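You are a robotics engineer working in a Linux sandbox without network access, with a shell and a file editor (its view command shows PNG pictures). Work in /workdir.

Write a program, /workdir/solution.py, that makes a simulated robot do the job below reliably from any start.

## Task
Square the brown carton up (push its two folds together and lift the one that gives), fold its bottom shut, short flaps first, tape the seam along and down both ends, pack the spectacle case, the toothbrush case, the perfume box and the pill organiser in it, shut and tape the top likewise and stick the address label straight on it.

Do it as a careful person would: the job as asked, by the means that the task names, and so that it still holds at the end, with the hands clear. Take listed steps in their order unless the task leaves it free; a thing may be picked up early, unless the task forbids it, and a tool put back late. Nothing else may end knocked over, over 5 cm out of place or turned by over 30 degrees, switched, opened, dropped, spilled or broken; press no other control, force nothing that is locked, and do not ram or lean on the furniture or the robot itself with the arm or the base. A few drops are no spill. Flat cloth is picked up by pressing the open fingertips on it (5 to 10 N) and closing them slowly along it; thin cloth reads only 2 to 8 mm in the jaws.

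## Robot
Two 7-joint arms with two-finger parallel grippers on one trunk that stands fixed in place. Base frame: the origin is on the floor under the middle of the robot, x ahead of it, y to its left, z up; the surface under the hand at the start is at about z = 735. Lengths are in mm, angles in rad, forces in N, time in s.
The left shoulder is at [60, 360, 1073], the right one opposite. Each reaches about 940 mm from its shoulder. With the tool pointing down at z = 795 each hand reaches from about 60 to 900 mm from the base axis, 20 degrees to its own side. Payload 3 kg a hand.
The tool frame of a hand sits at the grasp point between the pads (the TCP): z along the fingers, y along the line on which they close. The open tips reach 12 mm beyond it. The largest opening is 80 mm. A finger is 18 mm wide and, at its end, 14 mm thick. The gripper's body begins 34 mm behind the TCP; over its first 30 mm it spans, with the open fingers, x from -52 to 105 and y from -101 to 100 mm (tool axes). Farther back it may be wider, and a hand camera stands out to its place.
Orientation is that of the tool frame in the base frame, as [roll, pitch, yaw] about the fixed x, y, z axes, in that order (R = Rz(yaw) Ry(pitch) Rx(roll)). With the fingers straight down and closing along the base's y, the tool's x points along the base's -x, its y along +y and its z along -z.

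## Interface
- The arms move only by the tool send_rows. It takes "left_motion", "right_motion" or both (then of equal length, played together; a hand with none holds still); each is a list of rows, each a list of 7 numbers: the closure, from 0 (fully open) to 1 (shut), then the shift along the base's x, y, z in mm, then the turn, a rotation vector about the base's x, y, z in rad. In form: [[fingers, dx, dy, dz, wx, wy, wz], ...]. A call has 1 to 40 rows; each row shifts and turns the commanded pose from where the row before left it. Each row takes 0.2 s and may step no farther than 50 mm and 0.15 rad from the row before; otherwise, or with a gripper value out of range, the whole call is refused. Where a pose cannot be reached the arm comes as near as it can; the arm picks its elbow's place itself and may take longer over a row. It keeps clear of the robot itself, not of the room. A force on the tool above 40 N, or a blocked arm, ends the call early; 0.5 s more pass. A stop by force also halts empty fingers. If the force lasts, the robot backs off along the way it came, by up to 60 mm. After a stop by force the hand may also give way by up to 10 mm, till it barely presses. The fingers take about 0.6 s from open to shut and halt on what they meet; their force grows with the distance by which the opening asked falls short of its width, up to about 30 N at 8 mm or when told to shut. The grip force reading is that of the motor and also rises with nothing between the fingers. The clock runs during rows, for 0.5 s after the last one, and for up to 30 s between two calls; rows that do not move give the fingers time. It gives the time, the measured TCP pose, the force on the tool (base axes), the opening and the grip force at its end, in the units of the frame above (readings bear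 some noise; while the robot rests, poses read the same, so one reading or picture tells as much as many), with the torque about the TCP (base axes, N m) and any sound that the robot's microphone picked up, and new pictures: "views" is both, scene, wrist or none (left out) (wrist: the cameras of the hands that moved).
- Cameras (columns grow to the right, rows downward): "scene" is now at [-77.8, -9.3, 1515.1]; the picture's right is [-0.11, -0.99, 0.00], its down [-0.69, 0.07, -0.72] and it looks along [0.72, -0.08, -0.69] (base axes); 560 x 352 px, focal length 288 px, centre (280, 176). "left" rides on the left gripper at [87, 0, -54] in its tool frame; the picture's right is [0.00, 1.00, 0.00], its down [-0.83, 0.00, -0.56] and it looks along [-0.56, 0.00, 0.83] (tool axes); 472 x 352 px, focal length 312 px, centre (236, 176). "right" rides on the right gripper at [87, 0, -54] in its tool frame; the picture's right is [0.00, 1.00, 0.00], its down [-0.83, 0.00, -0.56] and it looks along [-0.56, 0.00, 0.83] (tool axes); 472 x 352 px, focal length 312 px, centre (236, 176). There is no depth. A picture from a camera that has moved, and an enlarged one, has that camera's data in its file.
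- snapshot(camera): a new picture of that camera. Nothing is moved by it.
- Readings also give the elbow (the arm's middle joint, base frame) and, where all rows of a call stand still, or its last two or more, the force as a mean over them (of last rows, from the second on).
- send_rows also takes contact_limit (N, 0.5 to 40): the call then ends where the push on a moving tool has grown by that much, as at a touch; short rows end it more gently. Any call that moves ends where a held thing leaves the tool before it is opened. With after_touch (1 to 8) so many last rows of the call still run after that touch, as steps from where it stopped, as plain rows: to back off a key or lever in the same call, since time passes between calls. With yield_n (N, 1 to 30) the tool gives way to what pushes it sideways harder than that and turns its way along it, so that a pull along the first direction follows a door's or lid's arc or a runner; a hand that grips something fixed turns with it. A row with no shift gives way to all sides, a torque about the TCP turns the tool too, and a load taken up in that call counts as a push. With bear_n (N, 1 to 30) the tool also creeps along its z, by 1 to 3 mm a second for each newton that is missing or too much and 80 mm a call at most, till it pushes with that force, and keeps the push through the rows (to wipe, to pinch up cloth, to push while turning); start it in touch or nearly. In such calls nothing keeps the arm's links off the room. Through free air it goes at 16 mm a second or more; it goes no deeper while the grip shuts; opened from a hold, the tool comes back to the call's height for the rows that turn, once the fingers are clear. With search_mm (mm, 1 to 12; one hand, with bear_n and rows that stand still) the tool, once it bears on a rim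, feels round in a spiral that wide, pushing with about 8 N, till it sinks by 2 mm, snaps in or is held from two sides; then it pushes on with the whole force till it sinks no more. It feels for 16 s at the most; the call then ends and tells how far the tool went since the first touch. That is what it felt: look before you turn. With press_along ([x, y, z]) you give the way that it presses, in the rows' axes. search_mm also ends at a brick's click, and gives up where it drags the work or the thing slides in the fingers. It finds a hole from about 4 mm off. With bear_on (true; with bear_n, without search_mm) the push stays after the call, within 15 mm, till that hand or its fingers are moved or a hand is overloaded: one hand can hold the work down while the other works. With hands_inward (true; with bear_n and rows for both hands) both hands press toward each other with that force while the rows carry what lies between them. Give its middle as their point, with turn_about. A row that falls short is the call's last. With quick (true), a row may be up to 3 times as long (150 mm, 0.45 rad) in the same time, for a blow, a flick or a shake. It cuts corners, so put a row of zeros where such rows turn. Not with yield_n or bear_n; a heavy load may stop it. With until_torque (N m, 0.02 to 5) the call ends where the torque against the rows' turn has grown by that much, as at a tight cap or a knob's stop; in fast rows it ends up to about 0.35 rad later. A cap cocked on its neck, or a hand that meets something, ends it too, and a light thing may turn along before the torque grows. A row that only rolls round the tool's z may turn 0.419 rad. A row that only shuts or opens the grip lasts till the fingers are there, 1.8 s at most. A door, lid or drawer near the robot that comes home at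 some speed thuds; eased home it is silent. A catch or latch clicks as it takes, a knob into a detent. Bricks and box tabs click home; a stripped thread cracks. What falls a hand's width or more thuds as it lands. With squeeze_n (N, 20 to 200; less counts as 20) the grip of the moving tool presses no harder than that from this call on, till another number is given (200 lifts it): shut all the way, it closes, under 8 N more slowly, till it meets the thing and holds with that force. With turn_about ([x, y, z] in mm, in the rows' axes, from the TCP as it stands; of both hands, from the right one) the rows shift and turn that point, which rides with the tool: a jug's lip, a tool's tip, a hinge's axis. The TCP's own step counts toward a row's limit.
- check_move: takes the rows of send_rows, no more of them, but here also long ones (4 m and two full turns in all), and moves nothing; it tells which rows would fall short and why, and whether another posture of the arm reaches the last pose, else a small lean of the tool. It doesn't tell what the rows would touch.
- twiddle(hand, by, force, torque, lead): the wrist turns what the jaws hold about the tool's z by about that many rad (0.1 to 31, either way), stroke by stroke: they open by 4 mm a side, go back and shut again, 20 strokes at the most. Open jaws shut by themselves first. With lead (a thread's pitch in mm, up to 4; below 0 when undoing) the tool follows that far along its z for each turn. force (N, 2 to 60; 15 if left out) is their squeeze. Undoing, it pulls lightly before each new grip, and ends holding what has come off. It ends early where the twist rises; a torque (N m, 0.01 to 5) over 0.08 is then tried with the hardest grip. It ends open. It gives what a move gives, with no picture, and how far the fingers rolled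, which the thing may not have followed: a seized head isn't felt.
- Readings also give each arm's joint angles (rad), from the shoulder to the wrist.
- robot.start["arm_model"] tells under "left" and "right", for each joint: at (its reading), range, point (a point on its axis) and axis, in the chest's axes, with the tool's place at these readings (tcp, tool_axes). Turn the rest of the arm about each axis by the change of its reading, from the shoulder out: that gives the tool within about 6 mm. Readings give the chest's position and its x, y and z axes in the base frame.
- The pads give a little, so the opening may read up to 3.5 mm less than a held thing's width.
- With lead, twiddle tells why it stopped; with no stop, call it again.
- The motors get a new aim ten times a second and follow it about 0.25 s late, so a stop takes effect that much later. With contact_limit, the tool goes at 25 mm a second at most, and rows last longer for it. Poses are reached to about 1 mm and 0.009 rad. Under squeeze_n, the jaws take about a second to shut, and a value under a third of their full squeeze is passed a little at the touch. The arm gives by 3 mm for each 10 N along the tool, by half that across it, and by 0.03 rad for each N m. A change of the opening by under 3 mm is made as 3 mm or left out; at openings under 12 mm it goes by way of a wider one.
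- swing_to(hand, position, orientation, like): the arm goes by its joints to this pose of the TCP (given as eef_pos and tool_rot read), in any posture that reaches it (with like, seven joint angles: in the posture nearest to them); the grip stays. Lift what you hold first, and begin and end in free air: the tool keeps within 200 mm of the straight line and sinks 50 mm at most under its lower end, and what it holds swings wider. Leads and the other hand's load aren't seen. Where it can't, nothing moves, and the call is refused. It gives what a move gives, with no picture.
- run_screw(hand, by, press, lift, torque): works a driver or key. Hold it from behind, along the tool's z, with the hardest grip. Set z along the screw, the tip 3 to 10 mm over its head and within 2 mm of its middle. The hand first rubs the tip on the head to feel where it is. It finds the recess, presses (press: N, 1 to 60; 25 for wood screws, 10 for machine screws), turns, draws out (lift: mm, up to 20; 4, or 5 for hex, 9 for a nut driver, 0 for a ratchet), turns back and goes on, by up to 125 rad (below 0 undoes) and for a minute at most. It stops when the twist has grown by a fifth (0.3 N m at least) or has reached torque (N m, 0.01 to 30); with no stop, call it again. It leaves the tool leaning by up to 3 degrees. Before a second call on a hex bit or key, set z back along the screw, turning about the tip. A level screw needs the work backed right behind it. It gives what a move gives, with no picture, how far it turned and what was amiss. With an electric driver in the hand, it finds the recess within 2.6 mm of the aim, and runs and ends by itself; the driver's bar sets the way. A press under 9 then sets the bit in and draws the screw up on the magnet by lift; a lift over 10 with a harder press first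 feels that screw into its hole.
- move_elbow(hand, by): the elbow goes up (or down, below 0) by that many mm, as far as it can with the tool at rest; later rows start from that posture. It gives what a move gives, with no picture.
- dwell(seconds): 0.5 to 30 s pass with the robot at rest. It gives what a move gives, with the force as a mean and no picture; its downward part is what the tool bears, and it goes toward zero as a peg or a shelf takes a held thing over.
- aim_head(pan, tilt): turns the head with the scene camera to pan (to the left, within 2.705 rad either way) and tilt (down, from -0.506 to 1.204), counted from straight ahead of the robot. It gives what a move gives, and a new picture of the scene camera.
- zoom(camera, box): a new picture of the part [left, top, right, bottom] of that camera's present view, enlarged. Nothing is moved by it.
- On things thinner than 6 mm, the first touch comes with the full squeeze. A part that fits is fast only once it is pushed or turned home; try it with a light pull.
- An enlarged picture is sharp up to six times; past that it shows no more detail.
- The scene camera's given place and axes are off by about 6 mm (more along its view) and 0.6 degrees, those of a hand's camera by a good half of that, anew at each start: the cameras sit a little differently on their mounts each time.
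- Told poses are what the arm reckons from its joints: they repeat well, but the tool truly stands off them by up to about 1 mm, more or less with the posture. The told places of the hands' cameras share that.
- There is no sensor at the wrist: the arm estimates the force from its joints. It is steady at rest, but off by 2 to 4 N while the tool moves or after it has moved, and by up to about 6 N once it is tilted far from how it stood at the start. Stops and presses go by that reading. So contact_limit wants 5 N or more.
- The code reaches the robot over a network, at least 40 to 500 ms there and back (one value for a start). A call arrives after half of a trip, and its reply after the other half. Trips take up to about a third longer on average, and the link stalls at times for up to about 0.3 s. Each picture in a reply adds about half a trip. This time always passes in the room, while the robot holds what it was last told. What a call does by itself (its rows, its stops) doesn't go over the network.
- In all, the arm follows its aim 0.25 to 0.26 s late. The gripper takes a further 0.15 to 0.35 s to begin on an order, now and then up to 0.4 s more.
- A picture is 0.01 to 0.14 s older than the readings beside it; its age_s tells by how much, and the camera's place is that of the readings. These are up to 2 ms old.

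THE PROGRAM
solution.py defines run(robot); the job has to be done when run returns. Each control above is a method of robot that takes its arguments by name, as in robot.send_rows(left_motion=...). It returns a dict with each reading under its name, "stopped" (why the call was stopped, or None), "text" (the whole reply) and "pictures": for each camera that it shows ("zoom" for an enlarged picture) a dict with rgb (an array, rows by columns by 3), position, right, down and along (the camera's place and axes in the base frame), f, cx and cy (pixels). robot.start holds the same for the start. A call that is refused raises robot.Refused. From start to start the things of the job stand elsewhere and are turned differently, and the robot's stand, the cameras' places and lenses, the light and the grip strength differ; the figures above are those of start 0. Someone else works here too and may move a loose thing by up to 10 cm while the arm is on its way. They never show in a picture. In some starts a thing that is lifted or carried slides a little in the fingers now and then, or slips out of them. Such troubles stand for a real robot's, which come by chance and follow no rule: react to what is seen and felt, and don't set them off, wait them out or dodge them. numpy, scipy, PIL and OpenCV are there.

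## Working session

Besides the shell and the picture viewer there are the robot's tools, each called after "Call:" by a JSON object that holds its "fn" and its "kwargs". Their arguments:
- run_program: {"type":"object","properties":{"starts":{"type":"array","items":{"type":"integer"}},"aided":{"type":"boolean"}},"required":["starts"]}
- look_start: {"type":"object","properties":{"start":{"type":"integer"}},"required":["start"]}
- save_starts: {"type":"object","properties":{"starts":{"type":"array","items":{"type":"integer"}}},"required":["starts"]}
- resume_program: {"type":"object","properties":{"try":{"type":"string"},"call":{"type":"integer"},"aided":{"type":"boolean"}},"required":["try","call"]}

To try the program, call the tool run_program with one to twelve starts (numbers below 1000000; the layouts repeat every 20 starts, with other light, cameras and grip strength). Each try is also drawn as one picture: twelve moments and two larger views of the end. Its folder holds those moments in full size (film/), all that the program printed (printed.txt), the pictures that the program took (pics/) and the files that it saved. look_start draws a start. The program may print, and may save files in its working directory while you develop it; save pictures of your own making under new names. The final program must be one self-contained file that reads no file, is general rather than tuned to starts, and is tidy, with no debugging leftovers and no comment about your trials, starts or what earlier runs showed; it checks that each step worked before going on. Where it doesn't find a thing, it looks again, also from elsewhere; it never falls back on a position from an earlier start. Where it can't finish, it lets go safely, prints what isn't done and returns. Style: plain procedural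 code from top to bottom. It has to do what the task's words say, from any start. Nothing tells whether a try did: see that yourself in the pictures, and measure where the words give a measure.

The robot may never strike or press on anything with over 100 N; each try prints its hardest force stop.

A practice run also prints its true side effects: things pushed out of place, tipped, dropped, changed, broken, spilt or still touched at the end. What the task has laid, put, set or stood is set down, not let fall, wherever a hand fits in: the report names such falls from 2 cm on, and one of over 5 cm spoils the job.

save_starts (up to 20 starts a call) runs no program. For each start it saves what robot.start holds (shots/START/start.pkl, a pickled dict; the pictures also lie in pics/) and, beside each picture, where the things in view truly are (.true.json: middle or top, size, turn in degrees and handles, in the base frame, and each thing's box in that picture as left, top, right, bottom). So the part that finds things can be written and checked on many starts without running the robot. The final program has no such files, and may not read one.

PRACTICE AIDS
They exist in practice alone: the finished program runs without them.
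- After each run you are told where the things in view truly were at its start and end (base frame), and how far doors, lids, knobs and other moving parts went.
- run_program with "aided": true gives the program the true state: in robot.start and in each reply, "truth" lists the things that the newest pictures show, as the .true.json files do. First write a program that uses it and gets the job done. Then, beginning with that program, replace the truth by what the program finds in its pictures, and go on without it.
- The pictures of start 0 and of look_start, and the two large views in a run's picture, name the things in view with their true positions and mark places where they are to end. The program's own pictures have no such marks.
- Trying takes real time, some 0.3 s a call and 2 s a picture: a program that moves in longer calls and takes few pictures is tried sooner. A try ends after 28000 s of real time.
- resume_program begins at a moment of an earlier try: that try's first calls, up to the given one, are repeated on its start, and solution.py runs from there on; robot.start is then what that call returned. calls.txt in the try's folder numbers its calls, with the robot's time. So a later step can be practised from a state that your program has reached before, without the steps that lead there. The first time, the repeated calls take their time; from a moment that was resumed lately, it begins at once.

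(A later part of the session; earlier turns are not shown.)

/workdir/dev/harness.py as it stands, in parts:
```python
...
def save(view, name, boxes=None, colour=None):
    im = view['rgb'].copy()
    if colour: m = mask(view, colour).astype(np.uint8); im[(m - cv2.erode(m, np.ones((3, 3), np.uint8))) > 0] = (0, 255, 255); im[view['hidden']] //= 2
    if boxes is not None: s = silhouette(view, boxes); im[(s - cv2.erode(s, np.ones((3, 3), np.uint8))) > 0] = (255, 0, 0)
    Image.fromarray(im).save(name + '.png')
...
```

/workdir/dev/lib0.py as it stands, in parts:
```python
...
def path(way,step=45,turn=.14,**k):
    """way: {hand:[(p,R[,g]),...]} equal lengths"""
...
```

View /tmp/ends176.png

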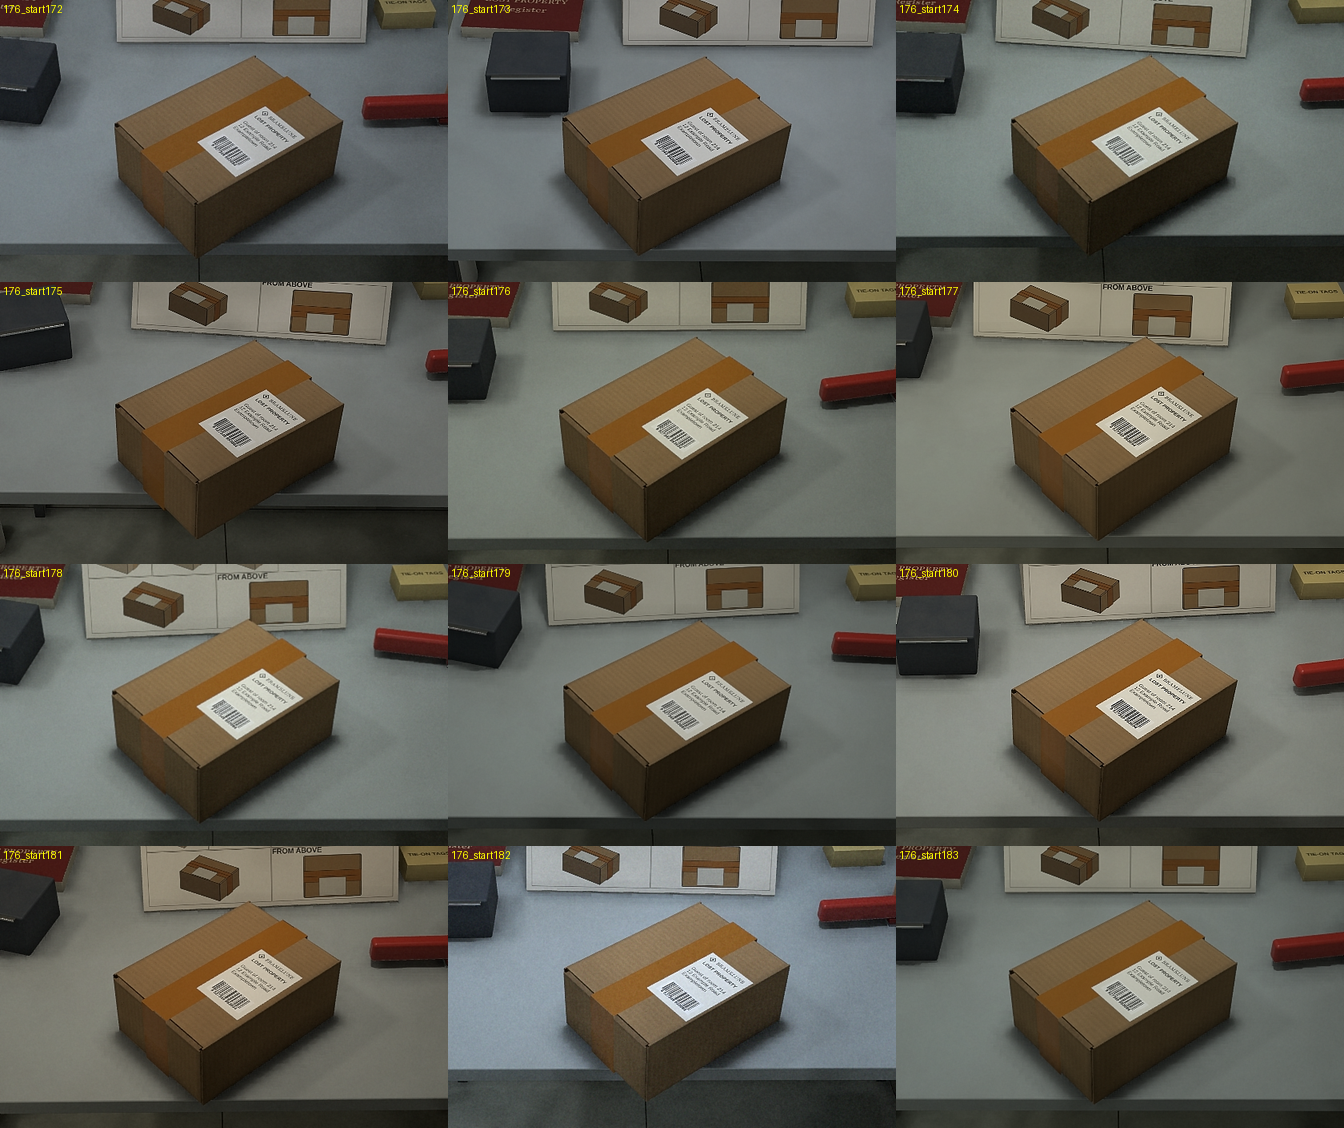

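View /tmp/inside176.png

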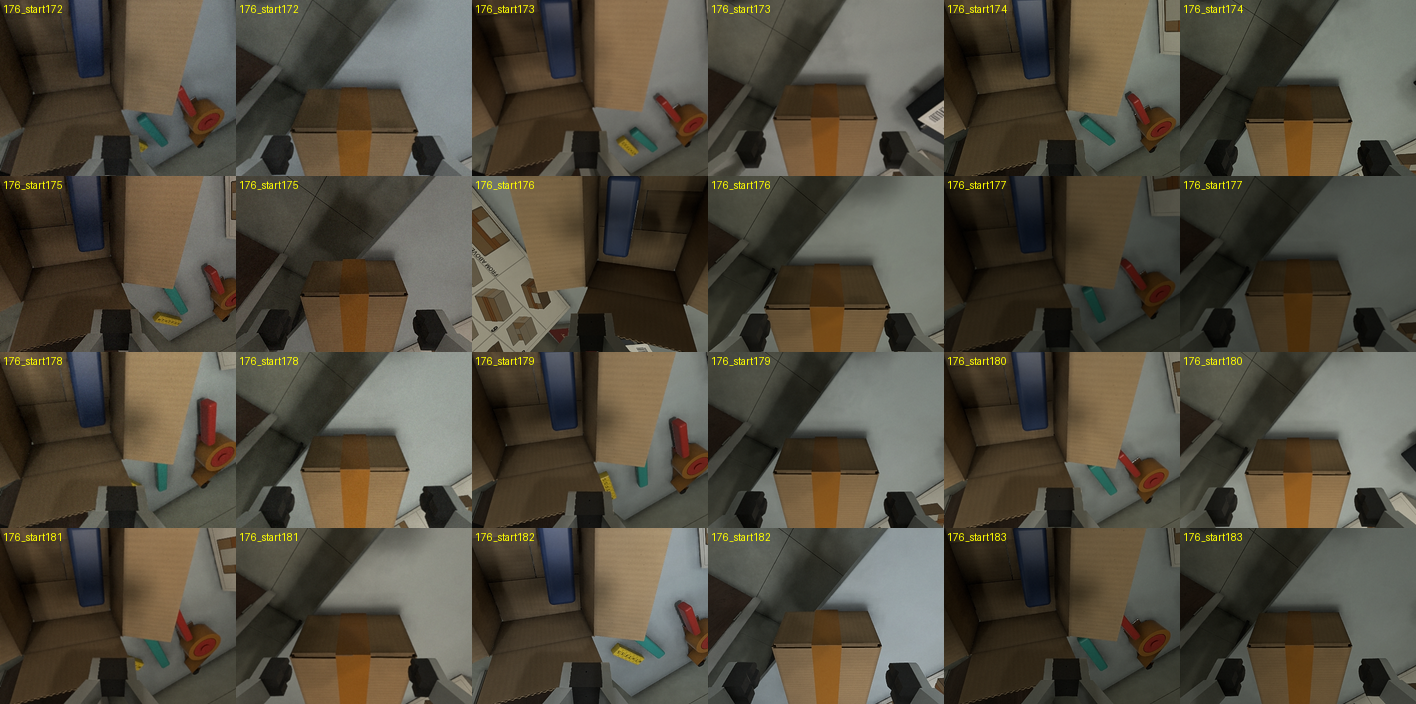

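```bash
cd /workdir && cat dev/inside.py; ls runs/176_start172/film; cat > dev/full.py <<'E'
"""full.py RUN -> m.png: per start, bottom tape, the fullest look into the carton, the table at the end"""
import glob,os,sys,json
import numpy as np, cv2
from PIL import Image, ImageDraw
ds=sorted(glob.glob('/workdir/runs/%s_start*'%sys.argv[1]))
W,H=250,170
M=Image.new('RGB',(6*W,(len(ds)+1)//2*H))
for k,d in enumerate(ds):
    pics=sorted([p for p in glob.glob(d+'/pics/*.png') if not os.path.basename(p).startswith('000')],key=lambda p:int(os.path.basename(p).split('_')[0]))
    def brown(p):
        a=np.asarray(Image.open(p).convert('RGB')).astype(float)+3
        return ((a[...,0]/a[...,2]>1.35)&(a[...,0]>a[...,1])).mean()
    ins=[i for i,p in enumerate(pics) if ('left' in os.path.basename(p) or 'right' in os.path.basename(p)) and brown(p)>.5 and i>30]
    last=[i for i in ins if 'right' in os.path.basename(pics[i])][-1]
    pairs=[i for i in range(30,ins[0]) if 'left' in os.path.basename(pics[i]) and 'right' in os.path.basename(pics[i+1])]
    row=[pics[pairs[-1]-1],pics[last],sorted(glob.glob(d+'/film/*.png'))[-1]]
    for j,p in enumerate(row):
        im=Image.open(p).convert('RGB')
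        if j==2: w,h=im.size; im=im.crop((int(w*.25),int(h*.25),int(w*.92),int(h*.8)))
        im=im.resize((W,H))
        if j==1: im=im.point(lambda v:255*(v/255)**.6)
        ImageDraw.Draw(im).text((2,2),os.path.basename(d),fill=(255,255,0)); M.paste(im,((k%2*3+j)*W,k//2*H))
M.save('/workdir/m.png')
E
python3 dev/full.py 176
```

```text
import sys,glob,os
from PIL import Image, ImageDraw
ims=[]
for d in sorted(glob.glob('/workdir/runs/%s_*'%sys.argv[1])):
    p=sorted(glob.glob(d+'/pics/*.png'),key=lambda p:int(os.path.basename(p).split('_')[0]))
    k=[os.path.basename(x).split('_')[1][:-4] for x in p]
    # last (zoom, zoom, left, right) = check of the top's tape; the last lone hand picture before the top's folding = contents
    t=[i for i in range(len(k)-3) if k[i:i+4]==['zoom','zoom','left','right']]
    lone=[i for i in range(t[0]+4,t[-1]) if k[i]!='zoom' and k[i-1]==k[i] and k[i+1]=='zoom' and k[i-2]=='zoom' and k[i+2]=='zoom' and k[i+3]=='zoom']
    lone=[i for i in lone if i>t[-2]] if len(t)>1 else lone
    for i in ((lone or [0])[0],t[-1]+2):
        im=Image.open(p[i]).convert('RGB').resize((236,176),Image.LANCZOS); ImageDraw.Draw(im).text((3,3),os.path.basename(d),fill=(255,255,0)); ims.append(im)
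    print(os.path.basename(d),len(t),end='; ')
M=Image.new('RGB',(236*6,176*((len(ims)+5)//6)))
for k,i in enumerate(ims): M.paste(i,(k%6*236,k//6*176))
M.save('/workdir/m.png')
00_0s.png
01_37s.png
02_51s.png
03_110s.png
04_180s.png
05_253s.png
06_406s.png
07_532s.png
08_664s.png
09_824s.png
10_971s.png
11_1162s.pngTraceback (most recent call last):
  File "/workdir/dev/full.py", line 16, in <module>
    row=[pics[pairs[-1]-1],pics[last],sorted(glob.glob(d+'/film/*.png'))[-1]]
              ~~~~~^^^^
IndexError: list index out of range
```

View /workdir/m.png

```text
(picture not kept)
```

```bash
cd /workdir && cat > dev/full.py <<'E'
"""full.py RUN -> m.png: per start, bottom tape, the fullest look into the carton, the table at the end"""
import glob,os,sys,json
import numpy as np, cv2
from PIL import Image, ImageDraw
ds=sorted(glob.glob('/workdir/runs/%s_start*'%sys.argv[1]))
W,H=250,170
M=Image.new('RGB',(6*W,(len(ds)+1)//2*H))
for n,d in enumerate(ds):
    p=sorted([p for p in glob.glob(d+'/pics/*.png') if not os.path.basename(p).startswith('000')],key=lambda p:int(os.path.basename(p).split('_')[0]))
    k=[os.path.basename(x).split('_')[1][:-4] for x in p]
    allc=[l.split()[-1] for l in open(d+'/calls.txt') if l.split()]
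    idx=[i for i,c in enumerate(allc) if c in('snapshot','zoom','aim_head')]
    lone=[i for i in range(30,len(p)) if k[i] in('left','right') and allc[idx[i]-1]=='send_rows' and allc[idx[i]+1]=='swing_to']
    tapes=[i for i in lone if k[i]=='left' and i+1 in lone and k[i+1]=='right']
    def brown(x):
        a=np.asarray(Image.open(x).convert('RGB')).astype(float)+3
        return ((a[...,0]/a[...,2]>1.3)&(a[...,0]<1.7*a[...,1])).mean()
    ins=[i for i in lone if tapes[0]+1<i<tapes[-1] and k[i-1]==k[i] and k[i-2]=='zoom' and k[i+1]=='zoom']
    row=[p[tapes[0]-1],p[ins[-1]],sorted(glob.glob(d+'/film/*.png'))[-1]]
    for j,x in enumerate(row):
        im=Image.open(x).convert('RGB')
        if j==2: w,h=im.size; im=im.crop((int(w*.2),int(h*.2),int(w*.92),int(h*.95)))
        im=im.resize((W,H))
        if j==1: im=im.point(lambda v:255*(v/255)**.6)
        ImageDraw.Draw(im).text((2,2),os.path.basename(d),fill=(255,255,0)); M.paste(im,((n%2*3+j)*W,n//2*H))
M.save('/workdir/m.png')
E
rm m.png; python3 dev/full.py 176 && ls m.png
```

```text
m.png
```

View /workdir/m.png

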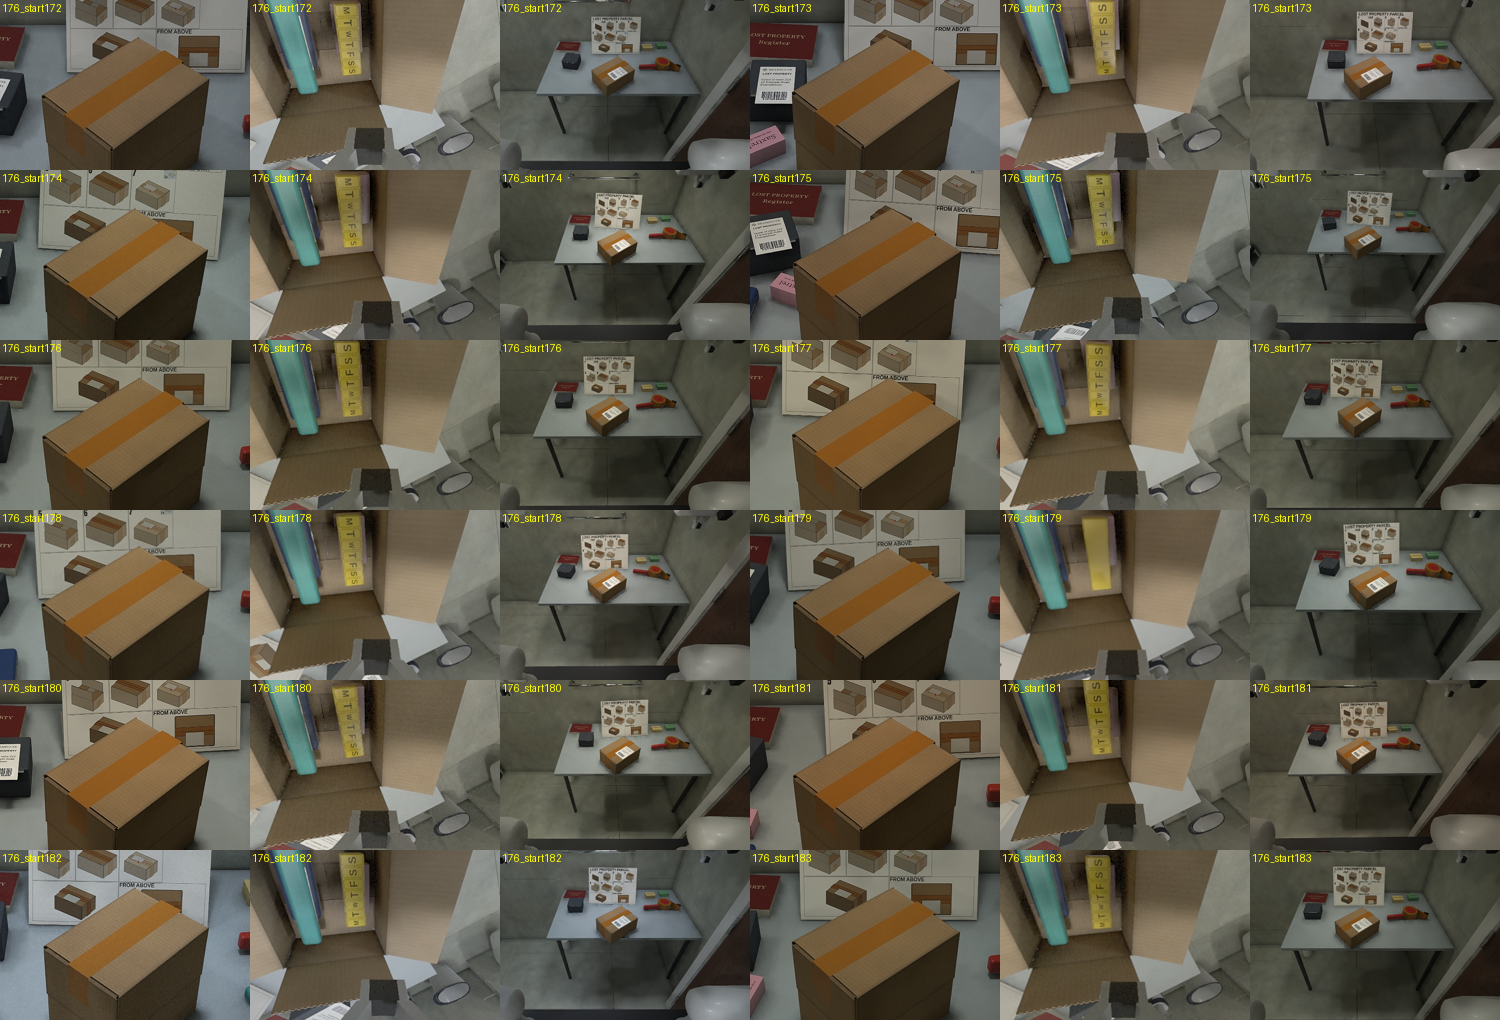

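Call:
{"fn": "run_program", "kwargs": {"starts": [140,184,185,186,187,188,189,190,191,192,193,194]}}

```text
start 140: the program ran to its end; ended at 1281 s after 538 calls; force stops 0; side effects: none; picture: runs/177_start140/film.png
truly, at the start (base frame, mm): brown carton middle [703.0, -30.0, 737.0], turned -99.0 degrees; spectacle case middle [616.0, 215.0, 752.0], turned -89.0 degrees; brown carton inside top [659.0, -24.0, 823.0], turned -99.0 degrees; toothbrush case middle [669.0, -424.0, 748.0], turned -88.0 degrees; perfume box middle [706.0, 298.0, 753.0], turned -166.0 degrees; pill organiser middle [606.0, -430.0, 746.0], turned 81.0 degrees; address label middle [848.0, 165.0, 810.0], turned -89.0 degrees; brown carton back bottom flap middle [585.0, -184.0, 747.0], turned to 0.0 degrees (shut 90.0, open 0.0); brown carton left bottom flap middle [619.0, 18.0, 744.0], turned to 0.0 degrees (shut 90.0, open 0.0); brown carton left wall middle [708.0, 4.0, 744.0], turned to 2.0 degrees (shut 90.0, open 0.0); brown carton back wall middle [678.0, -198.0, 747.0], turned to 178.0 degrees (shut 90.0, open 0.0); label feeder middle [874.0, 165.0, 772.0], turned -89.0 degrees; brown carton front bottom flap middle [610.0, -16.0, 737.0], turned to 0.0 degrees (shut 90.0, open 0.0); brown carton left top flap middle [797.0, -9.0, 744.0], turned to 0.0 degrees (shut 90.0, open 0.0); brown carton back top flap middle [770.0, -212.0, 747.0], turned to 0.0 degrees (shut 90.0, open 0.0); brown carton front top flap middle [796.0, -44.0, 737.0], turned to 0.0 degrees (shut 90.0, open 0.0)
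truly, at the end (base frame, mm): brown carton middle [757.0, -44.0, 787.0], turned -52.0 degrees; address label middle [651.0, -122.0, 840.0], turned -142.0 degrees
truly, parts that move: brown carton back bottom flap turns from 90 (shut) to 0 (open) degrees: 0 at the start, -1.8 to 90.3 on the way, 90 at the end; brown carton left bottom flap turns from 90 (shut) to 0 (open) degrees: 0 at the start, 0 to 99.3 on the way, 89.7 at the end; brown carton left wall turns from 90 (shut) to 0 (open) degrees: 2 at the start, 2 to 101.6 on the way, 90 at the end; brown carton back wall turns from 90 (shut) to 0 (open) degrees: 178 at the start, 78.4 to 178 on the way, 90 at the end; brown carton front bottom flap turns from 90 (shut) to 0 (open) degrees: 0 at the start, -1.5 to 90.3 on the way, 90 at the end; brown carton left top flap turns from 90 (shut) to 0 (open) degrees: 0 at the start, 0 to 97.7 on the way, 89.9 at the end; brown carton back top flap turns from 90 (shut) to 0 (open) degrees: 0 at the start, -71.6 to 90.3 on the way, 90.1 at the end; brown carton front top flap turns from 90 (shut) to 0 (open) degrees: 0 at the start, -69.1 to 90.3 on the way, 90.1 at the end
The carton is packed, taped and labelled.

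start 184: the program ran to its end; ended at 1176 s after 540 calls; force stops 0; side effects: none; picture: runs/177_start184/film.png
truly, at the start (base frame, mm): brown carton middle [705.0, 61.0, 737.0], turned -91.0 degrees; spectacle case middle [610.0, 357.0, 752.0], turned -79.0 degrees; brown carton inside top [660.0, 62.0, 823.0], turned -91.0 degrees; toothbrush case middle [692.0, -372.0, 748.0], turned -92.0 degrees; perfume box middle [723.0, 288.0, 753.0], turned -150.0 degrees; pill organiser middle [628.0, -419.0, 746.0], turned -95.0 degrees; address label middle [882.0, 314.0, 810.0], turned -84.0 degrees; brown carton back bottom flap middle [607.0, -107.0, 747.0], turned to 0.0 degrees (shut 90.0, open 0.0); brown carton back wall middle [701.0, -109.0, 747.0], turned to 178.0 degrees (shut 90.0, open 0.0); brown carton back top flap middle [795.0, -111.0, 747.0], turned to 0.0 degrees (shut 90.0, open 0.0); brown carton front bottom flap middle [611.0, 63.0, 737.0], turned to 0.0 degrees (shut 90.0, open 0.0); brown carton left bottom flap middle [616.0, 98.0, 744.0], turned to 0.0 degrees (shut 90.0, open 0.0); brown carton left wall middle [706.0, 96.0, 744.0], turned to 2.0 degrees (shut 90.0, open 0.0); label feeder middle [908.0, 316.0, 772.0], turned -84.0 degrees; brown carton left top flap middle [796.0, 94.0, 744.0], turned to 0.0 degrees (shut 90.0, open 0.0); brown carton front top flap middle [799.0, 59.0, 737.0], turned to 0.0 degrees (shut 90.0, open 0.0)
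truly, at the end (base frame, mm): brown carton middle [755.0, 21.0, 787.0], turned -50.0 degrees; address label middle [652.0, -64.0, 840.0], turned -140.0 degrees
truly, parts that move: brown carton back bottom flap turns from 90 (shut) to 0 (open) degrees: 0 at the start, -0.2 to 90.3 on the way, 90 at the end; brown carton back wall turns from 90 (shut) to 0 (open) degrees: 178 at the start, 51.2 to 178 on the way, 90.1 at the end; brown carton back top flap turns from 90 (shut) to 0 (open) degrees: 0 at the start, -70.2 to 90.3 on the way, 90.2 at the end; brown carton front bottom flap turns from 90 (shut) to 0 (open) degrees: 0 at the start, -1.5 to 90.3 on the way, 90 at the end; brown carton left bottom flap turns from 90 (shut) to 0 (open) degrees: 0 at the start, 0 to 96.9 on the way, 89.7 at the end; brown carton left wall turns from 90 (shut) to 0 (open) degrees: 2 at the start, 2 to 128.8 on the way, 89.9 at the end; brown carton left top flap turns from 90 (shut) to 0 (open) degrees: 0 at the start, 0 to 94.7 on the way, 89.9 at the end; brown carton front top flap turns from 90 (shut) to 0 (open) degrees: 0 at the start, -67.4 to 90.3 on the way, 90.2 at the end
Trying again, because a move was stopped: stopped in row 4 (right hand): the held thing left the tool; the commanded pose is now the measured one
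Trying again, because a move was stopped: stopped in row 5 (right hand): the held thing left the tool; the commanded pose is now the measured one
The carton is packed, taped and labelled.

start 185: the program ran to its end; ended at 1134 s after 597 calls; force stops 0; side effects: none; picture: runs/177_start185/film.png
truly, at the start (base frame, mm): brown carton middle [659.0, 58.0, 737.0], turned -89.0 degrees; spectacle case middle [626.0, 357.0, 752.0], turned -88.0 degrees; brown carton inside top [614.0, 57.0, 823.0], turned -89.0 degrees; toothbrush case middle [686.0, -412.0, 748.0], turned 80.0 degrees; perfume box middle [719.0, 303.0, 753.0], turned -91.0 degrees; pill organiser middle [605.0, -299.0, 746.0], turned -81.0 degrees; address label middle [820.0, 357.0, 810.0], turned -109.0 degrees; brown carton back wall middle [663.0, -111.0, 747.0], turned to 178.0 degrees (shut 90.0, open 0.0); brown carton back top flap middle [756.0, -109.0, 747.0], turned to 0.0 degrees (shut 90.0, open 0.0); brown carton back bottom flap middle [569.0, -114.0, 747.0], turned to 0.0 degrees (shut 90.0, open 0.0); brown carton front top flap middle [753.0, 60.0, 737.0], turned to 0.0 degrees (shut 90.0, open 0.0); brown carton front bottom flap middle [565.0, 56.0, 737.0], turned to 0.0 degrees (shut 90.0, open 0.0); brown carton left wall middle [658.0, 93.0, 744.0], turned to 2.0 degrees (shut 90.0, open 0.0); brown carton left top flap middle [748.0, 95.0, 744.0], turned to 0.0 degrees (shut 90.0, open 0.0); brown carton left bottom flap middle [568.0, 92.0, 744.0], turned to 0.0 degrees (shut 90.0, open 0.0); red tape gun middle [865.0, -410.0, 764.0], turned -91.0 degrees
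truly, at the end (base frame, mm): brown carton middle [752.0, 28.0, 787.0], turned -49.0 degrees; address label middle [652.0, -55.0, 840.0], turned -139.0 degrees
truly, parts that move: brown carton back wall turns from 90 (shut) to 0 (open) degrees: 178 at the start, 51 to 178 on the way, 90.1 at the end; brown carton back top flap turns from 90 (shut) to 0 (open) degrees: 0 at the start, -70.6 to 90.3 on the way, 90.2 at the end; brown carton back bottom flap turns from 90 (shut) to 0 (open) degrees: 0 at the start, -0.6 to 90.3 on the way, 90 at the end; brown carton front top flap turns from 90 (shut) to 0 (open) degrees: 0 at the start, -70.2 to 90.3 on the way, 90.2 at the end; brown carton front bottom flap turns from 90 (shut) to 0 (open) degrees: 0 at the start, -1.3 to 90.3 on the way, 90 at the end; brown carton left wall turns from 90 (shut) to 0 (open) degrees: 2 at the start, 2 to 129 on the way, 89.9 at the end; brown carton left top flap turns from 90 (shut) to 0 (open) degrees: 0 at the start, 0 to 95.7 on the way, 89.9 at the end; brown carton left bottom flap turns from 90 (shut) to 0 (open) degrees: 0 at the start, 0 to 98.9 on the way, 89.7 at the end
Trying again, because a move was stopped: stopped in row 5 (left hand): the held thing left the tool; the commanded pose is now the measured one
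The carton is packed, taped and labelled.

start 186: the program ran to its end; ended at 1087 s after 522 calls; force stops 0; side effects: none; picture: runs/177_start186/film.png
truly, at the start (base frame, mm): spectacle case middle [710.0, 220.0, 752.0], turned -112.0 degrees; brown carton inside top [658.0, -24.0, 823.0], turned -76.0 degrees; toothbrush case middle [742.0, -467.0, 748.0], turned -99.0 degrees; perfume box middle [781.0, 355.0, 753.0], turned -163.0 degrees; pill organiser middle [658.0, -460.0, 746.0], turned 71.0 degrees; address label middle [888.0, 249.0, 810.0], turned -80.0 degrees; brown carton back bottom flap middle [652.0, -200.0, 747.0], turned to 0.0 degrees (shut 90.0, open 0.0); brown carton back wall middle [743.0, -178.0, 747.0], turned to 178.0 degrees (shut 90.0, open 0.0); brown carton front bottom flap middle [611.0, -36.0, 737.0], turned to 0.0 degrees (shut 90.0, open 0.0); brown carton left bottom flap middle [606.0, -1.0, 744.0], turned to 0.0 degrees (shut 90.0, open 0.0)
truly, at the end (base frame, mm): brown carton middle [756.0, -29.0, 787.0], turned -53.0 degrees; address label middle [652.0, -110.0, 840.0], turned -143.0 degrees
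truly, parts that move: brown carton back bottom flap turns from 90 (shut) to 0 (open) degrees: 0 at the start, -0.8 to 90.3 on the way, 90 at the end; brown carton back wall turns from 90 (shut) to 0 (open) degrees: 178 at the start, 50.7 to 178 on the way, 90.2 at the end; brown carton front bottom flap turns from 90 (shut) to 0 (open) degrees: 0 at the start, -0.9 to 90.3 on the way, 90 at the end; brown carton left bottom flap turns from 90 (shut) to 0 (open) degrees: 0 at the start, 0 to 98.1 on the way, 89.7 at the end; brown carton left top flap turns from 90 (shut) to 0 (open) degrees: 0 at the start, 0 to 96.1 on the way, 89.9 at the end; brown carton left wall turns from 90 (shut) to 0 (open) degrees: 2 at the start, 2 to 129.3 on the way, 89.8 at the end; brown carton front top flap turns from 90 (shut) to 0 (open) degrees: 0 at the start, -68.2 to 90.3 on the way, 90.2 at the end; brown carton back top flap turns from 90 (shut) to 0 (open) degrees: 0 at the start, -69.8 to 90.3 on the way, 90.2 at the end
The carton is packed, taped and labelled.

start 187: the program ran to its end; ended at 1004 s after 528 calls; force stops 0; side effects: none; picture: runs/177_start187/film.png
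truly, at the start (base frame, mm): brown carton middle [737.0, -47.0, 737.0], turned -90.0 degrees; spectacle case middle [641.0, 293.0, 752.0], turned -9.0 degrees; brown carton inside top [692.0, -47.0, 823.0], turned -90.0 degrees; toothbrush case middle [705.0, -534.0, 748.0], turned -80.0 degrees; perfume box middle [734.0, 127.0, 753.0], turned 114.0 degrees; pill organiser middle [622.0, -515.0, 746.0], turned -107.0 degrees; address label middle [837.0, 213.0, 810.0], turned -90.0 degrees; brown carton back bottom flap middle [643.0, -217.0, 747.0], turned to 0.0 degrees (shut 90.0, open 0.0); brown carton back wall middle [737.0, -217.0, 747.0], turned to 178.0 degrees (shut 90.0, open 0.0); brown carton back top flap middle [831.0, -217.0, 747.0], turned to 0.0 degrees (shut 90.0, open 0.0); brown carton left bottom flap middle [647.0, -12.0, 744.0], turned to 0.0 degrees (shut 90.0, open 0.0); brown carton front bottom flap middle [643.0, -47.0, 737.0], turned to 0.0 degrees (shut 90.0, open 0.0); red tape gun middle [846.0, -496.0, 764.0], turned -80.0 degrees; brown carton left wall middle [737.0, -12.0, 744.0], turned to 2.0 degrees (shut 90.0, open 0.0); label feeder middle [863.0, 213.0, 772.0], turned -90.0 degrees
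truly, at the end (base frame, mm): brown carton middle [759.0, -61.0, 787.0], turned -56.0 degrees; address label middle [648.0, -136.0, 840.0], turned -145.0 degrees
truly, parts that move: brown carton back bottom flap turns from 90 (shut) to 0 (open) degrees: 0 at the start, -0.1 to 90.3 on the way, 90 at the end; brown carton back wall turns from 90 (shut) to 0 (open) degrees: 178 at the start, 77.5 to 178 on the way, 90.1 at the end; brown carton back top flap turns from 90 (shut) to 0 (open) degrees: 0 at the start, -71.1 to 90.3 on the way, 90.2 at the end; brown carton left bottom flap turns from 90 (shut) to 0 (open) degrees: 0 at the start, 0 to 97.6 on the way, 89.7 at the end; brown carton front bottom flap turns from 90 (shut) to 0 (open) degrees: 0 at the start, -1.5 to 90.3 on the way, 90 at the end; brown carton left wall turns from 90 (shut) to 0 (open) degrees: 2 at the start, 2 to 102.5 on the way, 89.9 at the end; brown carton left top flap turns from 90 (shut) to 0 (open) degrees: 0 at the start, 0 to 95.1 on the way, 89.9 at the end; brown carton front top flap turns from 90 (shut) to 0 (open) degrees: 0 at the start, -69.3 to 90.3 on the way, 90.2 at the end
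The carton is packed, taped and labelled.

start 188: the program ran to its end; ended at 1169 s after 572 calls; force stops 0; side effects: none; picture: runs/177_start188/film.png
truly, at the start (base frame, mm): brown carton middle [750.0, -22.0, 737.0], turned -89.0 degrees; spectacle case middle [754.0, 335.0, 752.0], turned -20.0 degrees; brown carton inside top [706.0, -23.0, 823.0], turned -89.0 degrees; toothbrush case middle [756.0, -414.0, 748.0], turned -89.0 degrees; perfume box middle [745.0, 177.0, 753.0], turned -102.0 degrees; pill organiser middle [652.0, -378.0, 746.0], turned -102.0 degrees; address label middle [908.0, 299.0, 810.0], turned -73.0 degrees; brown carton back bottom flap middle [660.0, -194.0, 747.0], turned to 0.0 degrees (shut 90.0, open 0.0); brown carton left bottom flap middle [659.0, 11.0, 744.0], turned to 0.0 degrees (shut 90.0, open 0.0); brown carton back wall middle [754.0, -191.0, 747.0], turned to 178.0 degrees (shut 90.0, open 0.0); brown carton front bottom flap middle [656.0, -24.0, 737.0], turned to 0.0 degrees (shut 90.0, open 0.0); brown carton left wall middle [749.0, 13.0, 744.0], turned to 2.0 degrees (shut 90.0, open 0.0); brown carton back top flap middle [848.0, -189.0, 747.0], turned to 0.0 degrees (shut 90.0, open 0.0)
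truly, at the end (base frame, mm): brown carton middle [757.0, -24.0, 787.0], turned -53.0 degrees; address label middle [649.0, -104.0, 840.0], turned -142.0 degrees
truly, parts that move: brown carton back bottom flap turns from 90 (shut) to 0 (open) degrees: 0 at the start, -0.4 to 90.3 on the way, 90 at the end; brown carton left bottom flap turns from 90 (shut) to 0 (open) degrees: 0 at the start, 0 to 97.9 on the way, 89.7 at the end; brown carton back wall turns from 90 (shut) to 0 (open) degrees: 178 at the start, 51.8 to 178 on the way, 90.2 at the end; brown carton front bottom flap turns from 90 (shut) to 0 (open) degrees: 0 at the start, -1.5 to 90.3 on the way, 90 at the end; brown carton left wall turns from 90 (shut) to 0 (open) degrees: 2 at the start, 2 to 128.2 on the way, 89.8 at the end; brown carton back top flap turns from 90 (shut) to 0 (open) degrees: 0 at the start, -71.7 to 90.3 on the way, 90.2 at the end; brown carton left top flap turns from 90 (shut) to 0 (open) degrees: 0 at the start, 0 to 96.2 on the way, 89.9 at the end; brown carton front top flap turns from 90 (shut) to 0 (open) degrees: 0 at the start, -67.1 to 90.3 on the way, 90.2 at the end
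The carton is packed, taped and labelled.

start 189: the program ran to its end; ended at 1032 s after 495 calls; force stops 0; side effects: none; picture: runs/177_start189/film.png
truly, at the start (base frame, mm): brown carton middle [737.0, 53.0, 737.0], turned -90.0 degrees; spectacle case middle [595.0, 297.0, 752.0], turned -89.0 degrees; brown carton inside top [692.0, 53.0, 823.0], turned -90.0 degrees; toothbrush case middle [692.0, -372.0, 748.0], turned -92.0 degrees; perfume box middle [735.0, 301.0, 753.0], turned 102.0 degrees; pill organiser middle [617.0, -357.0, 746.0], turned -93.0 degrees; address label middle [837.0, 313.0, 810.0], turned -90.0 degrees; brown carton back bottom flap middle [643.0, -117.0, 747.0], turned to 0.0 degrees (shut 90.0, open 0.0); brown carton back wall middle [737.0, -117.0, 747.0], turned to 178.0 degrees (shut 90.0, open 0.0); brown carton back top flap middle [831.0, -117.0, 747.0], turned to 0.0 degrees (shut 90.0, open 0.0); brown carton front bottom flap middle [643.0, 53.0, 737.0], turned to 0.0 degrees (shut 90.0, open 0.0); brown carton left bottom flap middle [647.0, 88.0, 744.0], turned to 0.0 degrees (shut 90.0, open 0.0); brown carton left wall middle [737.0, 88.0, 744.0], turned to 2.0 degrees (shut 90.0, open 0.0)
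truly, at the end (base frame, mm): brown carton middle [758.0, 29.0, 787.0], turned -50.0 degrees; address label middle [655.0, -54.0, 840.0], turned -140.0 degrees
truly, parts that move: brown carton back bottom flap turns from 90 (shut) to 0 (open) degrees: 0 at the start, -1 to 90.3 on the way, 90 at the end; brown carton back wall turns from 90 (shut) to 0 (open) degrees: 178 at the start, 50.7 to 178 on the way, 90.1 at the end; brown carton back top flap turns from 90 (shut) to 0 (open) degrees: 0 at the start, -69.6 to 90.3 on the way, 90.2 at the end; brown carton front bottom flap turns from 90 (shut) to 0 (open) degrees: 0 at the start, -1.4 to 90.3 on the way, 90 at the end; brown carton left bottom flap turns from 90 (shut) to 0 (open) degrees: 0 at the start, 0 to 97.4 on the way, 89.7 at the end; brown carton left wall turns from 90 (shut) to 0 (open) degrees: 2 at the start, 2 to 129.3 on the way, 89.9 at the end; brown carton left top flap turns from 90 (shut) to 0 (open) degrees: 0 at the start, -0.2 to 95.9 on the way, 89.9 at the end; brown carton front top flap turns from 90 (shut) to 0 (open) degrees: 0 at the start, -69.5 to 90.3 on the way, 90.2 at the end
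The carton is packed, taped and labelled.

start 190: the program ran to its end; ended at 1233 s after 658 calls; force stops 0; side effects: none; picture: runs/177_start190/film.png
truly, at the start (base frame, mm): brown carton middle [691.0, -17.0, 737.0], turned -85.0 degrees; spectacle case middle [685.0, 354.0, 752.0], turned 160.0 degrees; brown carton inside top [647.0, -21.0, 823.0], turned -85.0 degrees; toothbrush case middle [740.0, -427.0, 748.0], turned -84.0 degrees; perfume box middle [740.0, 189.0, 753.0], turned 49.0 degrees; pill organiser middle [671.0, -442.0, 746.0], turned -92.0 degrees; address label middle [901.0, 306.0, 810.0], turned -96.0 degrees; brown carton back bottom flap middle [611.0, -194.0, 747.0], turned to 0.0 degrees (shut 90.0, open 0.0); brown carton back wall middle [705.0, -187.0, 747.0], turned to 178.0 degrees (shut 90.0, open 0.0); brown carton left bottom flap middle [598.0, 10.0, 744.0], turned to 0.0 degrees (shut 90.0, open 0.0); brown carton back top flap middle [798.0, -179.0, 747.0], turned to 0.0 degrees (shut 90.0, open 0.0); brown carton front bottom flap middle [597.0, -25.0, 737.0], turned to 0.0 degrees (shut 90.0, open 0.0); brown carton left wall middle [688.0, 18.0, 744.0], turned to 2.0 degrees (shut 90.0, open 0.0); brown carton left top flap middle [778.0, 25.0, 744.0], turned to 0.0 degrees (shut 90.0, open 0.0); label feeder middle [927.0, 304.0, 772.0], turned -96.0 degrees; brown carton front top flap middle [784.0, -10.0, 737.0], turned to 0.0 degrees (shut 90.0, open 0.0)
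truly, at the end (base frame, mm): brown carton middle [761.0, -28.0, 787.0], turned -54.0 degrees; address label middle [653.0, -106.0, 840.0], turned -144.0 degrees
truly, parts that move: brown carton back bottom flap turns from 90 (shut) to 0 (open) degrees: 0 at the start, -0.3 to 90.3 on the way, 90 at the end; brown carton back wall turns from 90 (shut) to 0 (open) degrees: 178 at the start, 51.1 to 178 on the way, 90.3 at the end; brown carton left bottom flap turns from 90 (shut) to 0 (open) degrees: 0 at the start, 0 to 98.8 on the way, 89.7 at the end; brown carton back top flap turns from 90 (shut) to 0 (open) degrees: 0 at the start, -71.1 to 90.3 on the way, 90.2 at the end; brown carton front bottom flap turns from 90 (shut) to 0 (open) degrees: 0 at the start, -1.4 to 90.3 on the way, 90 at the end; brown carton left wall turns from 90 (shut) to 0 (open) degrees: 2 at the start, 2 to 128.9 on the way, 89.7 at the end; brown carton left top flap turns from 90 (shut) to 0 (open) degrees: 0 at the start, 0 to 92.8 on the way, 89.9 at the end; brown carton front top flap turns from 90 (shut) to 0 (open) degrees: 0 at the start, -68.2 to 90.3 on the way, 90.2 at the end
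The carton is packed, taped and labelled.

start 191: the program ran to its end; ended at 1048 s after 553 calls; force stops 0; side effects: none; picture: runs/177_start191/film.png
truly, at the start (base frame, mm): brown carton middle [681.0, 51.0, 737.0], turned -87.0 degrees; spectacle case middle [734.0, 364.0, 752.0], turned 178.0 degrees; brown carton inside top [637.0, 49.0, 823.0], turned -87.0 degrees; toothbrush case middle [699.0, -358.0, 748.0], turned -94.0 degrees; perfume box middle [700.0, 249.0, 753.0], turned -137.0 degrees; pill organiser middle [641.0, -369.0, 746.0], turned -93.0 degrees; address label middle [870.0, 265.0, 810.0], turned -78.0 degrees; brown carton back bottom flap middle [597.0, -124.0, 747.0], turned to 0.0 degrees (shut 90.0, open 0.0); brown carton back wall middle [691.0, -118.0, 747.0], turned to 178.0 degrees (shut 90.0, open 0.0); brown carton left bottom flap middle [589.0, 81.0, 744.0], turned to 0.0 degrees (shut 90.0, open 0.0); brown carton left wall middle [679.0, 86.0, 744.0], turned to 2.0 degrees (shut 90.0, open 0.0); brown carton front bottom flap middle [588.0, 46.0, 737.0], turned to 0.0 degrees (shut 90.0, open 0.0); brown carton back top flap middle [785.0, -113.0, 747.0], turned to 0.0 degrees (shut 90.0, open 0.0); red tape gun middle [817.0, -394.0, 764.0], turned -89.0 degrees; brown carton left top flap middle [769.0, 92.0, 744.0], turned to 0.0 degrees (shut 90.0, open 0.0); brown carton front top flap middle [775.0, 57.0, 737.0], turned to 0.0 degrees (shut 90.0, open 0.0)
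truly, at the end (base frame, mm): brown carton middle [753.0, 32.0, 787.0], turned -50.0 degrees; address label middle [652.0, -54.0, 840.0], turned -139.0 degrees
truly, parts that move: brown carton back bottom flap turns from 90 (shut) to 0 (open) degrees: 0 at the start, -0.9 to 90.3 on the way, 90 at the end; brown carton back wall turns from 90 (shut) to 0 (open) degrees: 178 at the start, 77.6 to 178 on the way, 90.2 at the end; brown carton left bottom flap turns from 90 (shut) to 0 (open) degrees: 0 at the start, 0 to 98 on the way, 89.7 at the end; brown carton left wall turns from 90 (shut) to 0 (open) degrees: 2 at the start, 2 to 102.4 on the way, 89.8 at the end; brown carton front bottom flap turns from 90 (shut) to 0 (open) degrees: 0 at the start, -1.5 to 90.3 on the way, 90 at the end; brown carton back top flap turns from 90 (shut) to 0 (open) degrees: 0 at the start, -70 to 90.3 on the way, 90.2 at the end; brown carton left top flap turns from 90 (shut) to 0 (open) degrees: 0 at the start, -0.1 to 95.3 on the way, 89.9 at the end; brown carton front top flap turns from 90 (shut) to 0 (open) degrees: 0 at the start, -69.5 to 90.3 on the way, 90.2 at the end
Trying again, because a move was stopped: stopped in row 5 (left hand): the held thing left the tool; the commanded pose is now the measured one
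The carton is packed, taped and labelled.

start 192: the program ran to its end; ended at 1132 s after 584 calls; force stops 0; side effects: none; picture: runs/177_start192/film.png
truly, at the start (base frame, mm): brown carton middle [739.0, 56.0, 737.0], turned -95.0 degrees; spectacle case middle [617.0, 334.0, 752.0], turned 74.0 degrees; brown carton inside top [695.0, 61.0, 823.0], turned -95.0 degrees; toothbrush case middle [646.0, -363.0, 748.0], turned -89.0 degrees; perfume box middle [715.0, 367.0, 753.0], turned 70.0 degrees; pill organiser middle [583.0, -393.0, 746.0], turned -78.0 degrees; address label middle [808.0, 271.0, 810.0], turned -99.0 degrees; brown carton right bottom flap middle [630.0, -139.0, 740.0], turned to -0.0 degrees (shut 90.0, open 0.0); brown carton back bottom flap middle [629.0, -104.0, 747.0], turned to 0.0 degrees (shut 90.0, open 0.0); label feeder middle [834.0, 267.0, 772.0], turned -99.0 degrees; brown carton back wall middle [723.0, -113.0, 747.0], turned to 178.0 degrees (shut 90.0, open 0.0); brown carton left bottom flap middle [653.0, 100.0, 744.0], turned to 0.0 degrees (shut 90.0, open 0.0); brown carton left wall middle [742.0, 91.0, 744.0], turned to 2.0 degrees (shut 90.0, open 0.0); brown carton front bottom flap middle [646.0, 65.0, 737.0], turned to 0.0 degrees (shut 90.0, open 0.0); brown carton back top flap middle [816.0, -122.0, 747.0], turned to 0.0 degrees (shut 90.0, open 0.0); red tape gun middle [801.0, -415.0, 764.0], turned -88.0 degrees
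truly, at the end (base frame, mm): brown carton middle [735.0, -4.0, 787.0], turned -53.0 degrees; address label middle [630.0, -82.0, 840.0], turned -142.0 degrees
truly, parts that move: brown carton right bottom flap turns from 90 (shut) to 0 (open) degrees: -0 at the start, -0 to 92.9 on the way, 89.7 at the end; brown carton back bottom flap turns from 90 (shut) to 0 (open) degrees: 0 at the start, -0.2 to 90.3 on the way, 90 at the end; brown carton back wall turns from 90 (shut) to 0 (open) degrees: 178 at the start, 77.6 to 178 on the way, 90.3 at the end; brown carton left bottom flap turns from 90 (shut) to 0 (open) degrees: 0 at the start, 0 to 98 on the way, 89.7 at the end; brown carton left wall turns from 90 (shut) to 0 (open) degrees: 2 at the start, 2 to 102.4 on the way, 89.7 at the end; brown carton front bottom flap turns from 90 (shut) to 0 (open) degrees: 0 at the start, -1.5 to 90.3 on the way, 90 at the end; brown carton back top flap turns from 90 (shut) to 0 (open) degrees: 0 at the start, -70.8 to 90.3 on the way, 90.2 at the end; brown carton left top flap turns from 90 (shut) to 0 (open) degrees: 0 at the start, -0.3 to 95.8 on the way, 89.9 at the end
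Trying again, because a move was stopped: stopped in row 6 (right hand): the held thing left the tool; the commanded pose is now the measured one
Trying again, because a move was stopped: stopped in row 4 (right hand): the held thing left the tool; the commanded pose is now the measured one
The carton is packed, taped and labelled.

start 193: the program ran to its end; ended at 1279 s after 574 calls; force stops 1, the hardest at 40 N; side effects: none; picture: runs/177_start193/film.png
truly, at the start (base frame, mm): spectacle case middle [622.0, 113.0, 752.0], turned -88.0 degrees; brown carton inside top [692.0, -147.0, 823.0], turned -90.0 degrees; toothbrush case middle [694.0, -624.0, 748.0], turned -83.0 degrees; perfume box middle [723.0, 136.0, 753.0], turned 121.0 degrees; pill organiser middle [632.0, -601.0, 746.0], turned 93.0 degrees; address label middle [837.0, 113.0, 810.0], turned -90.0 degrees; brown carton back bottom flap middle [643.0, -317.0, 747.0], turned to 0.0 degrees (shut 90.0, open 0.0); brown carton back wall middle [737.0, -317.0, 747.0], turned to 178.0 degrees (shut 90.0, open 0.0); brown carton front bottom flap middle [643.0, -147.0, 737.0], turned to 0.0 degrees (shut 90.0, open 0.0); brown carton left bottom flap middle [647.0, -112.0, 744.0], turned to 0.0 degrees (shut 90.0, open 0.0); brown carton back top flap middle [831.0, -317.0, 747.0], turned to 0.0 degrees (shut 90.0, open 0.0)
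truly, at the end (base frame, mm): brown carton middle [748.0, -49.0, 787.0], turned -55.0 degrees; address label middle [637.0, -123.0, 840.0], turned -145.0 degrees
truly, parts that move: brown carton back bottom flap turns from 90 (shut) to 0 (open) degrees: 0 at the start, -1.1 to 90.3 on the way, 90 at the end; brown carton back wall turns from 90 (shut) to 0 (open) degrees: 178 at the start, 50.9 to 178 on the way, 90.2 at the end; brown carton front bottom flap turns from 90 (shut) to 0 (open) degrees: 0 at the start, -0.6 to 90.3 on the way, 90 at the end; brown carton left bottom flap turns from 90 (shut) to 0 (open) degrees: 0 at the start, 0 to 99.1 on the way, 89.7 at the end; brown carton back top flap turns from 90 (shut) to 0 (open) degrees: 0 at the start, -71.3 to 90.3 on the way, 90.2 at the end; brown carton left wall turns from 90 (shut) to 0 (open) degrees: 2 at the start, 2 to 129.1 on the way, 89.8 at the end; brown carton left top flap turns from 90 (shut) to 0 (open) degrees: 0 at the start, 0 to 95 on the way, 89.9 at the end; brown carton front top flap turns from 90 (shut) to 0 (open) degrees: 0 at the start, -69.5 to 90.3 on the way, 90.2 at the end
Trying again, because a move was stopped: stopped in row 3 (right hand): the force on the tool passed its limit at 40 N (the readings are from after the stop); the commanded pose is now the measured one
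The carton is packed, taped and labelled.

start 194: the program ran to its end; ended at 1151 s after 508 calls; force stops 0; side effects: none; picture: runs/177_start194/film.png
truly, at the start (base frame, mm): brown carton middle [713.0, -28.0, 737.0], turned -93.0 degrees; spectacle case middle [615.0, 276.0, 752.0], turned 95.0 degrees; brown carton inside top [668.0, -26.0, 823.0], turned -93.0 degrees; toothbrush case middle [673.0, -465.0, 748.0], turned -82.0 degrees; perfume box middle [703.0, 228.0, 753.0], turned -72.0 degrees; pill organiser middle [591.0, -396.0, 746.0], turned 77.0 degrees; address label middle [814.0, 200.0, 810.0], turned -93.0 degrees; brown carton back bottom flap middle [611.0, -193.0, 747.0], turned to 0.0 degrees (shut 90.0, open 0.0); brown carton back wall middle [705.0, -197.0, 747.0], turned to 178.0 degrees (shut 90.0, open 0.0); brown carton back top flap middle [798.0, -202.0, 747.0], turned to 0.0 degrees (shut 90.0, open 0.0); brown carton front bottom flap middle [619.0, -23.0, 737.0], turned to 0.0 degrees (shut 90.0, open 0.0); label feeder middle [840.0, 199.0, 772.0], turned -93.0 degrees; brown carton left bottom flap middle [625.0, 12.0, 744.0], turned to 0.0 degrees (shut 90.0, open 0.0); brown carton left wall middle [714.0, 7.0, 744.0], turned to 2.0 degrees (shut 90.0, open 0.0); brown carton front top flap middle [806.0, -32.0, 737.0], turned to 0.0 degrees (shut 90.0, open 0.0); red tape gun middle [831.0, -539.0, 764.0], turned -87.0 degrees
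truly, at the end (base frame, mm): brown carton middle [731.0, -51.0, 787.0], turned -56.0 degrees; address label middle [618.0, -123.0, 840.0], turned -145.0 degrees
truly, parts that move: brown carton back bottom flap turns from 90 (shut) to 0 (open) degrees: 0 at the start, -1.8 to 90.3 on the way, 90 at the end; brown carton back wall turns from 90 (shut) to 0 (open) degrees: 178 at the start, 51.3 to 178 on the way, 90.2 at the end; brown carton back top flap turns from 90 (shut) to 0 (open) degrees: 0 at the start, -70.9 to 90.3 on the way, 90.1 at the end; brown carton front bottom flap turns from 90 (shut) to 0 (open) degrees: 0 at the start, -1.3 to 90.3 on the way, 90 at the end; brown carton left bottom flap turns from 90 (shut) to 0 (open) degrees: 0 at the start, 0 to 99.7 on the way, 89.7 at the end; brown carton left wall turns from 90 (shut) to 0 (open) degrees: 2 at the start, 2 to 128.7 on the way, 89.8 at the end; brown carton front top flap turns from 90 (shut) to 0 (open) degrees: 0 at the start, -71.3 to 90.3 on the way, 90.1 at the end; brown carton left top flap turns from 90 (shut) to 0 (open) degrees: 0 at the start, 0 to 95.9 on the way, 89.9 at the end
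The carton is packed, taped and labelled.
```

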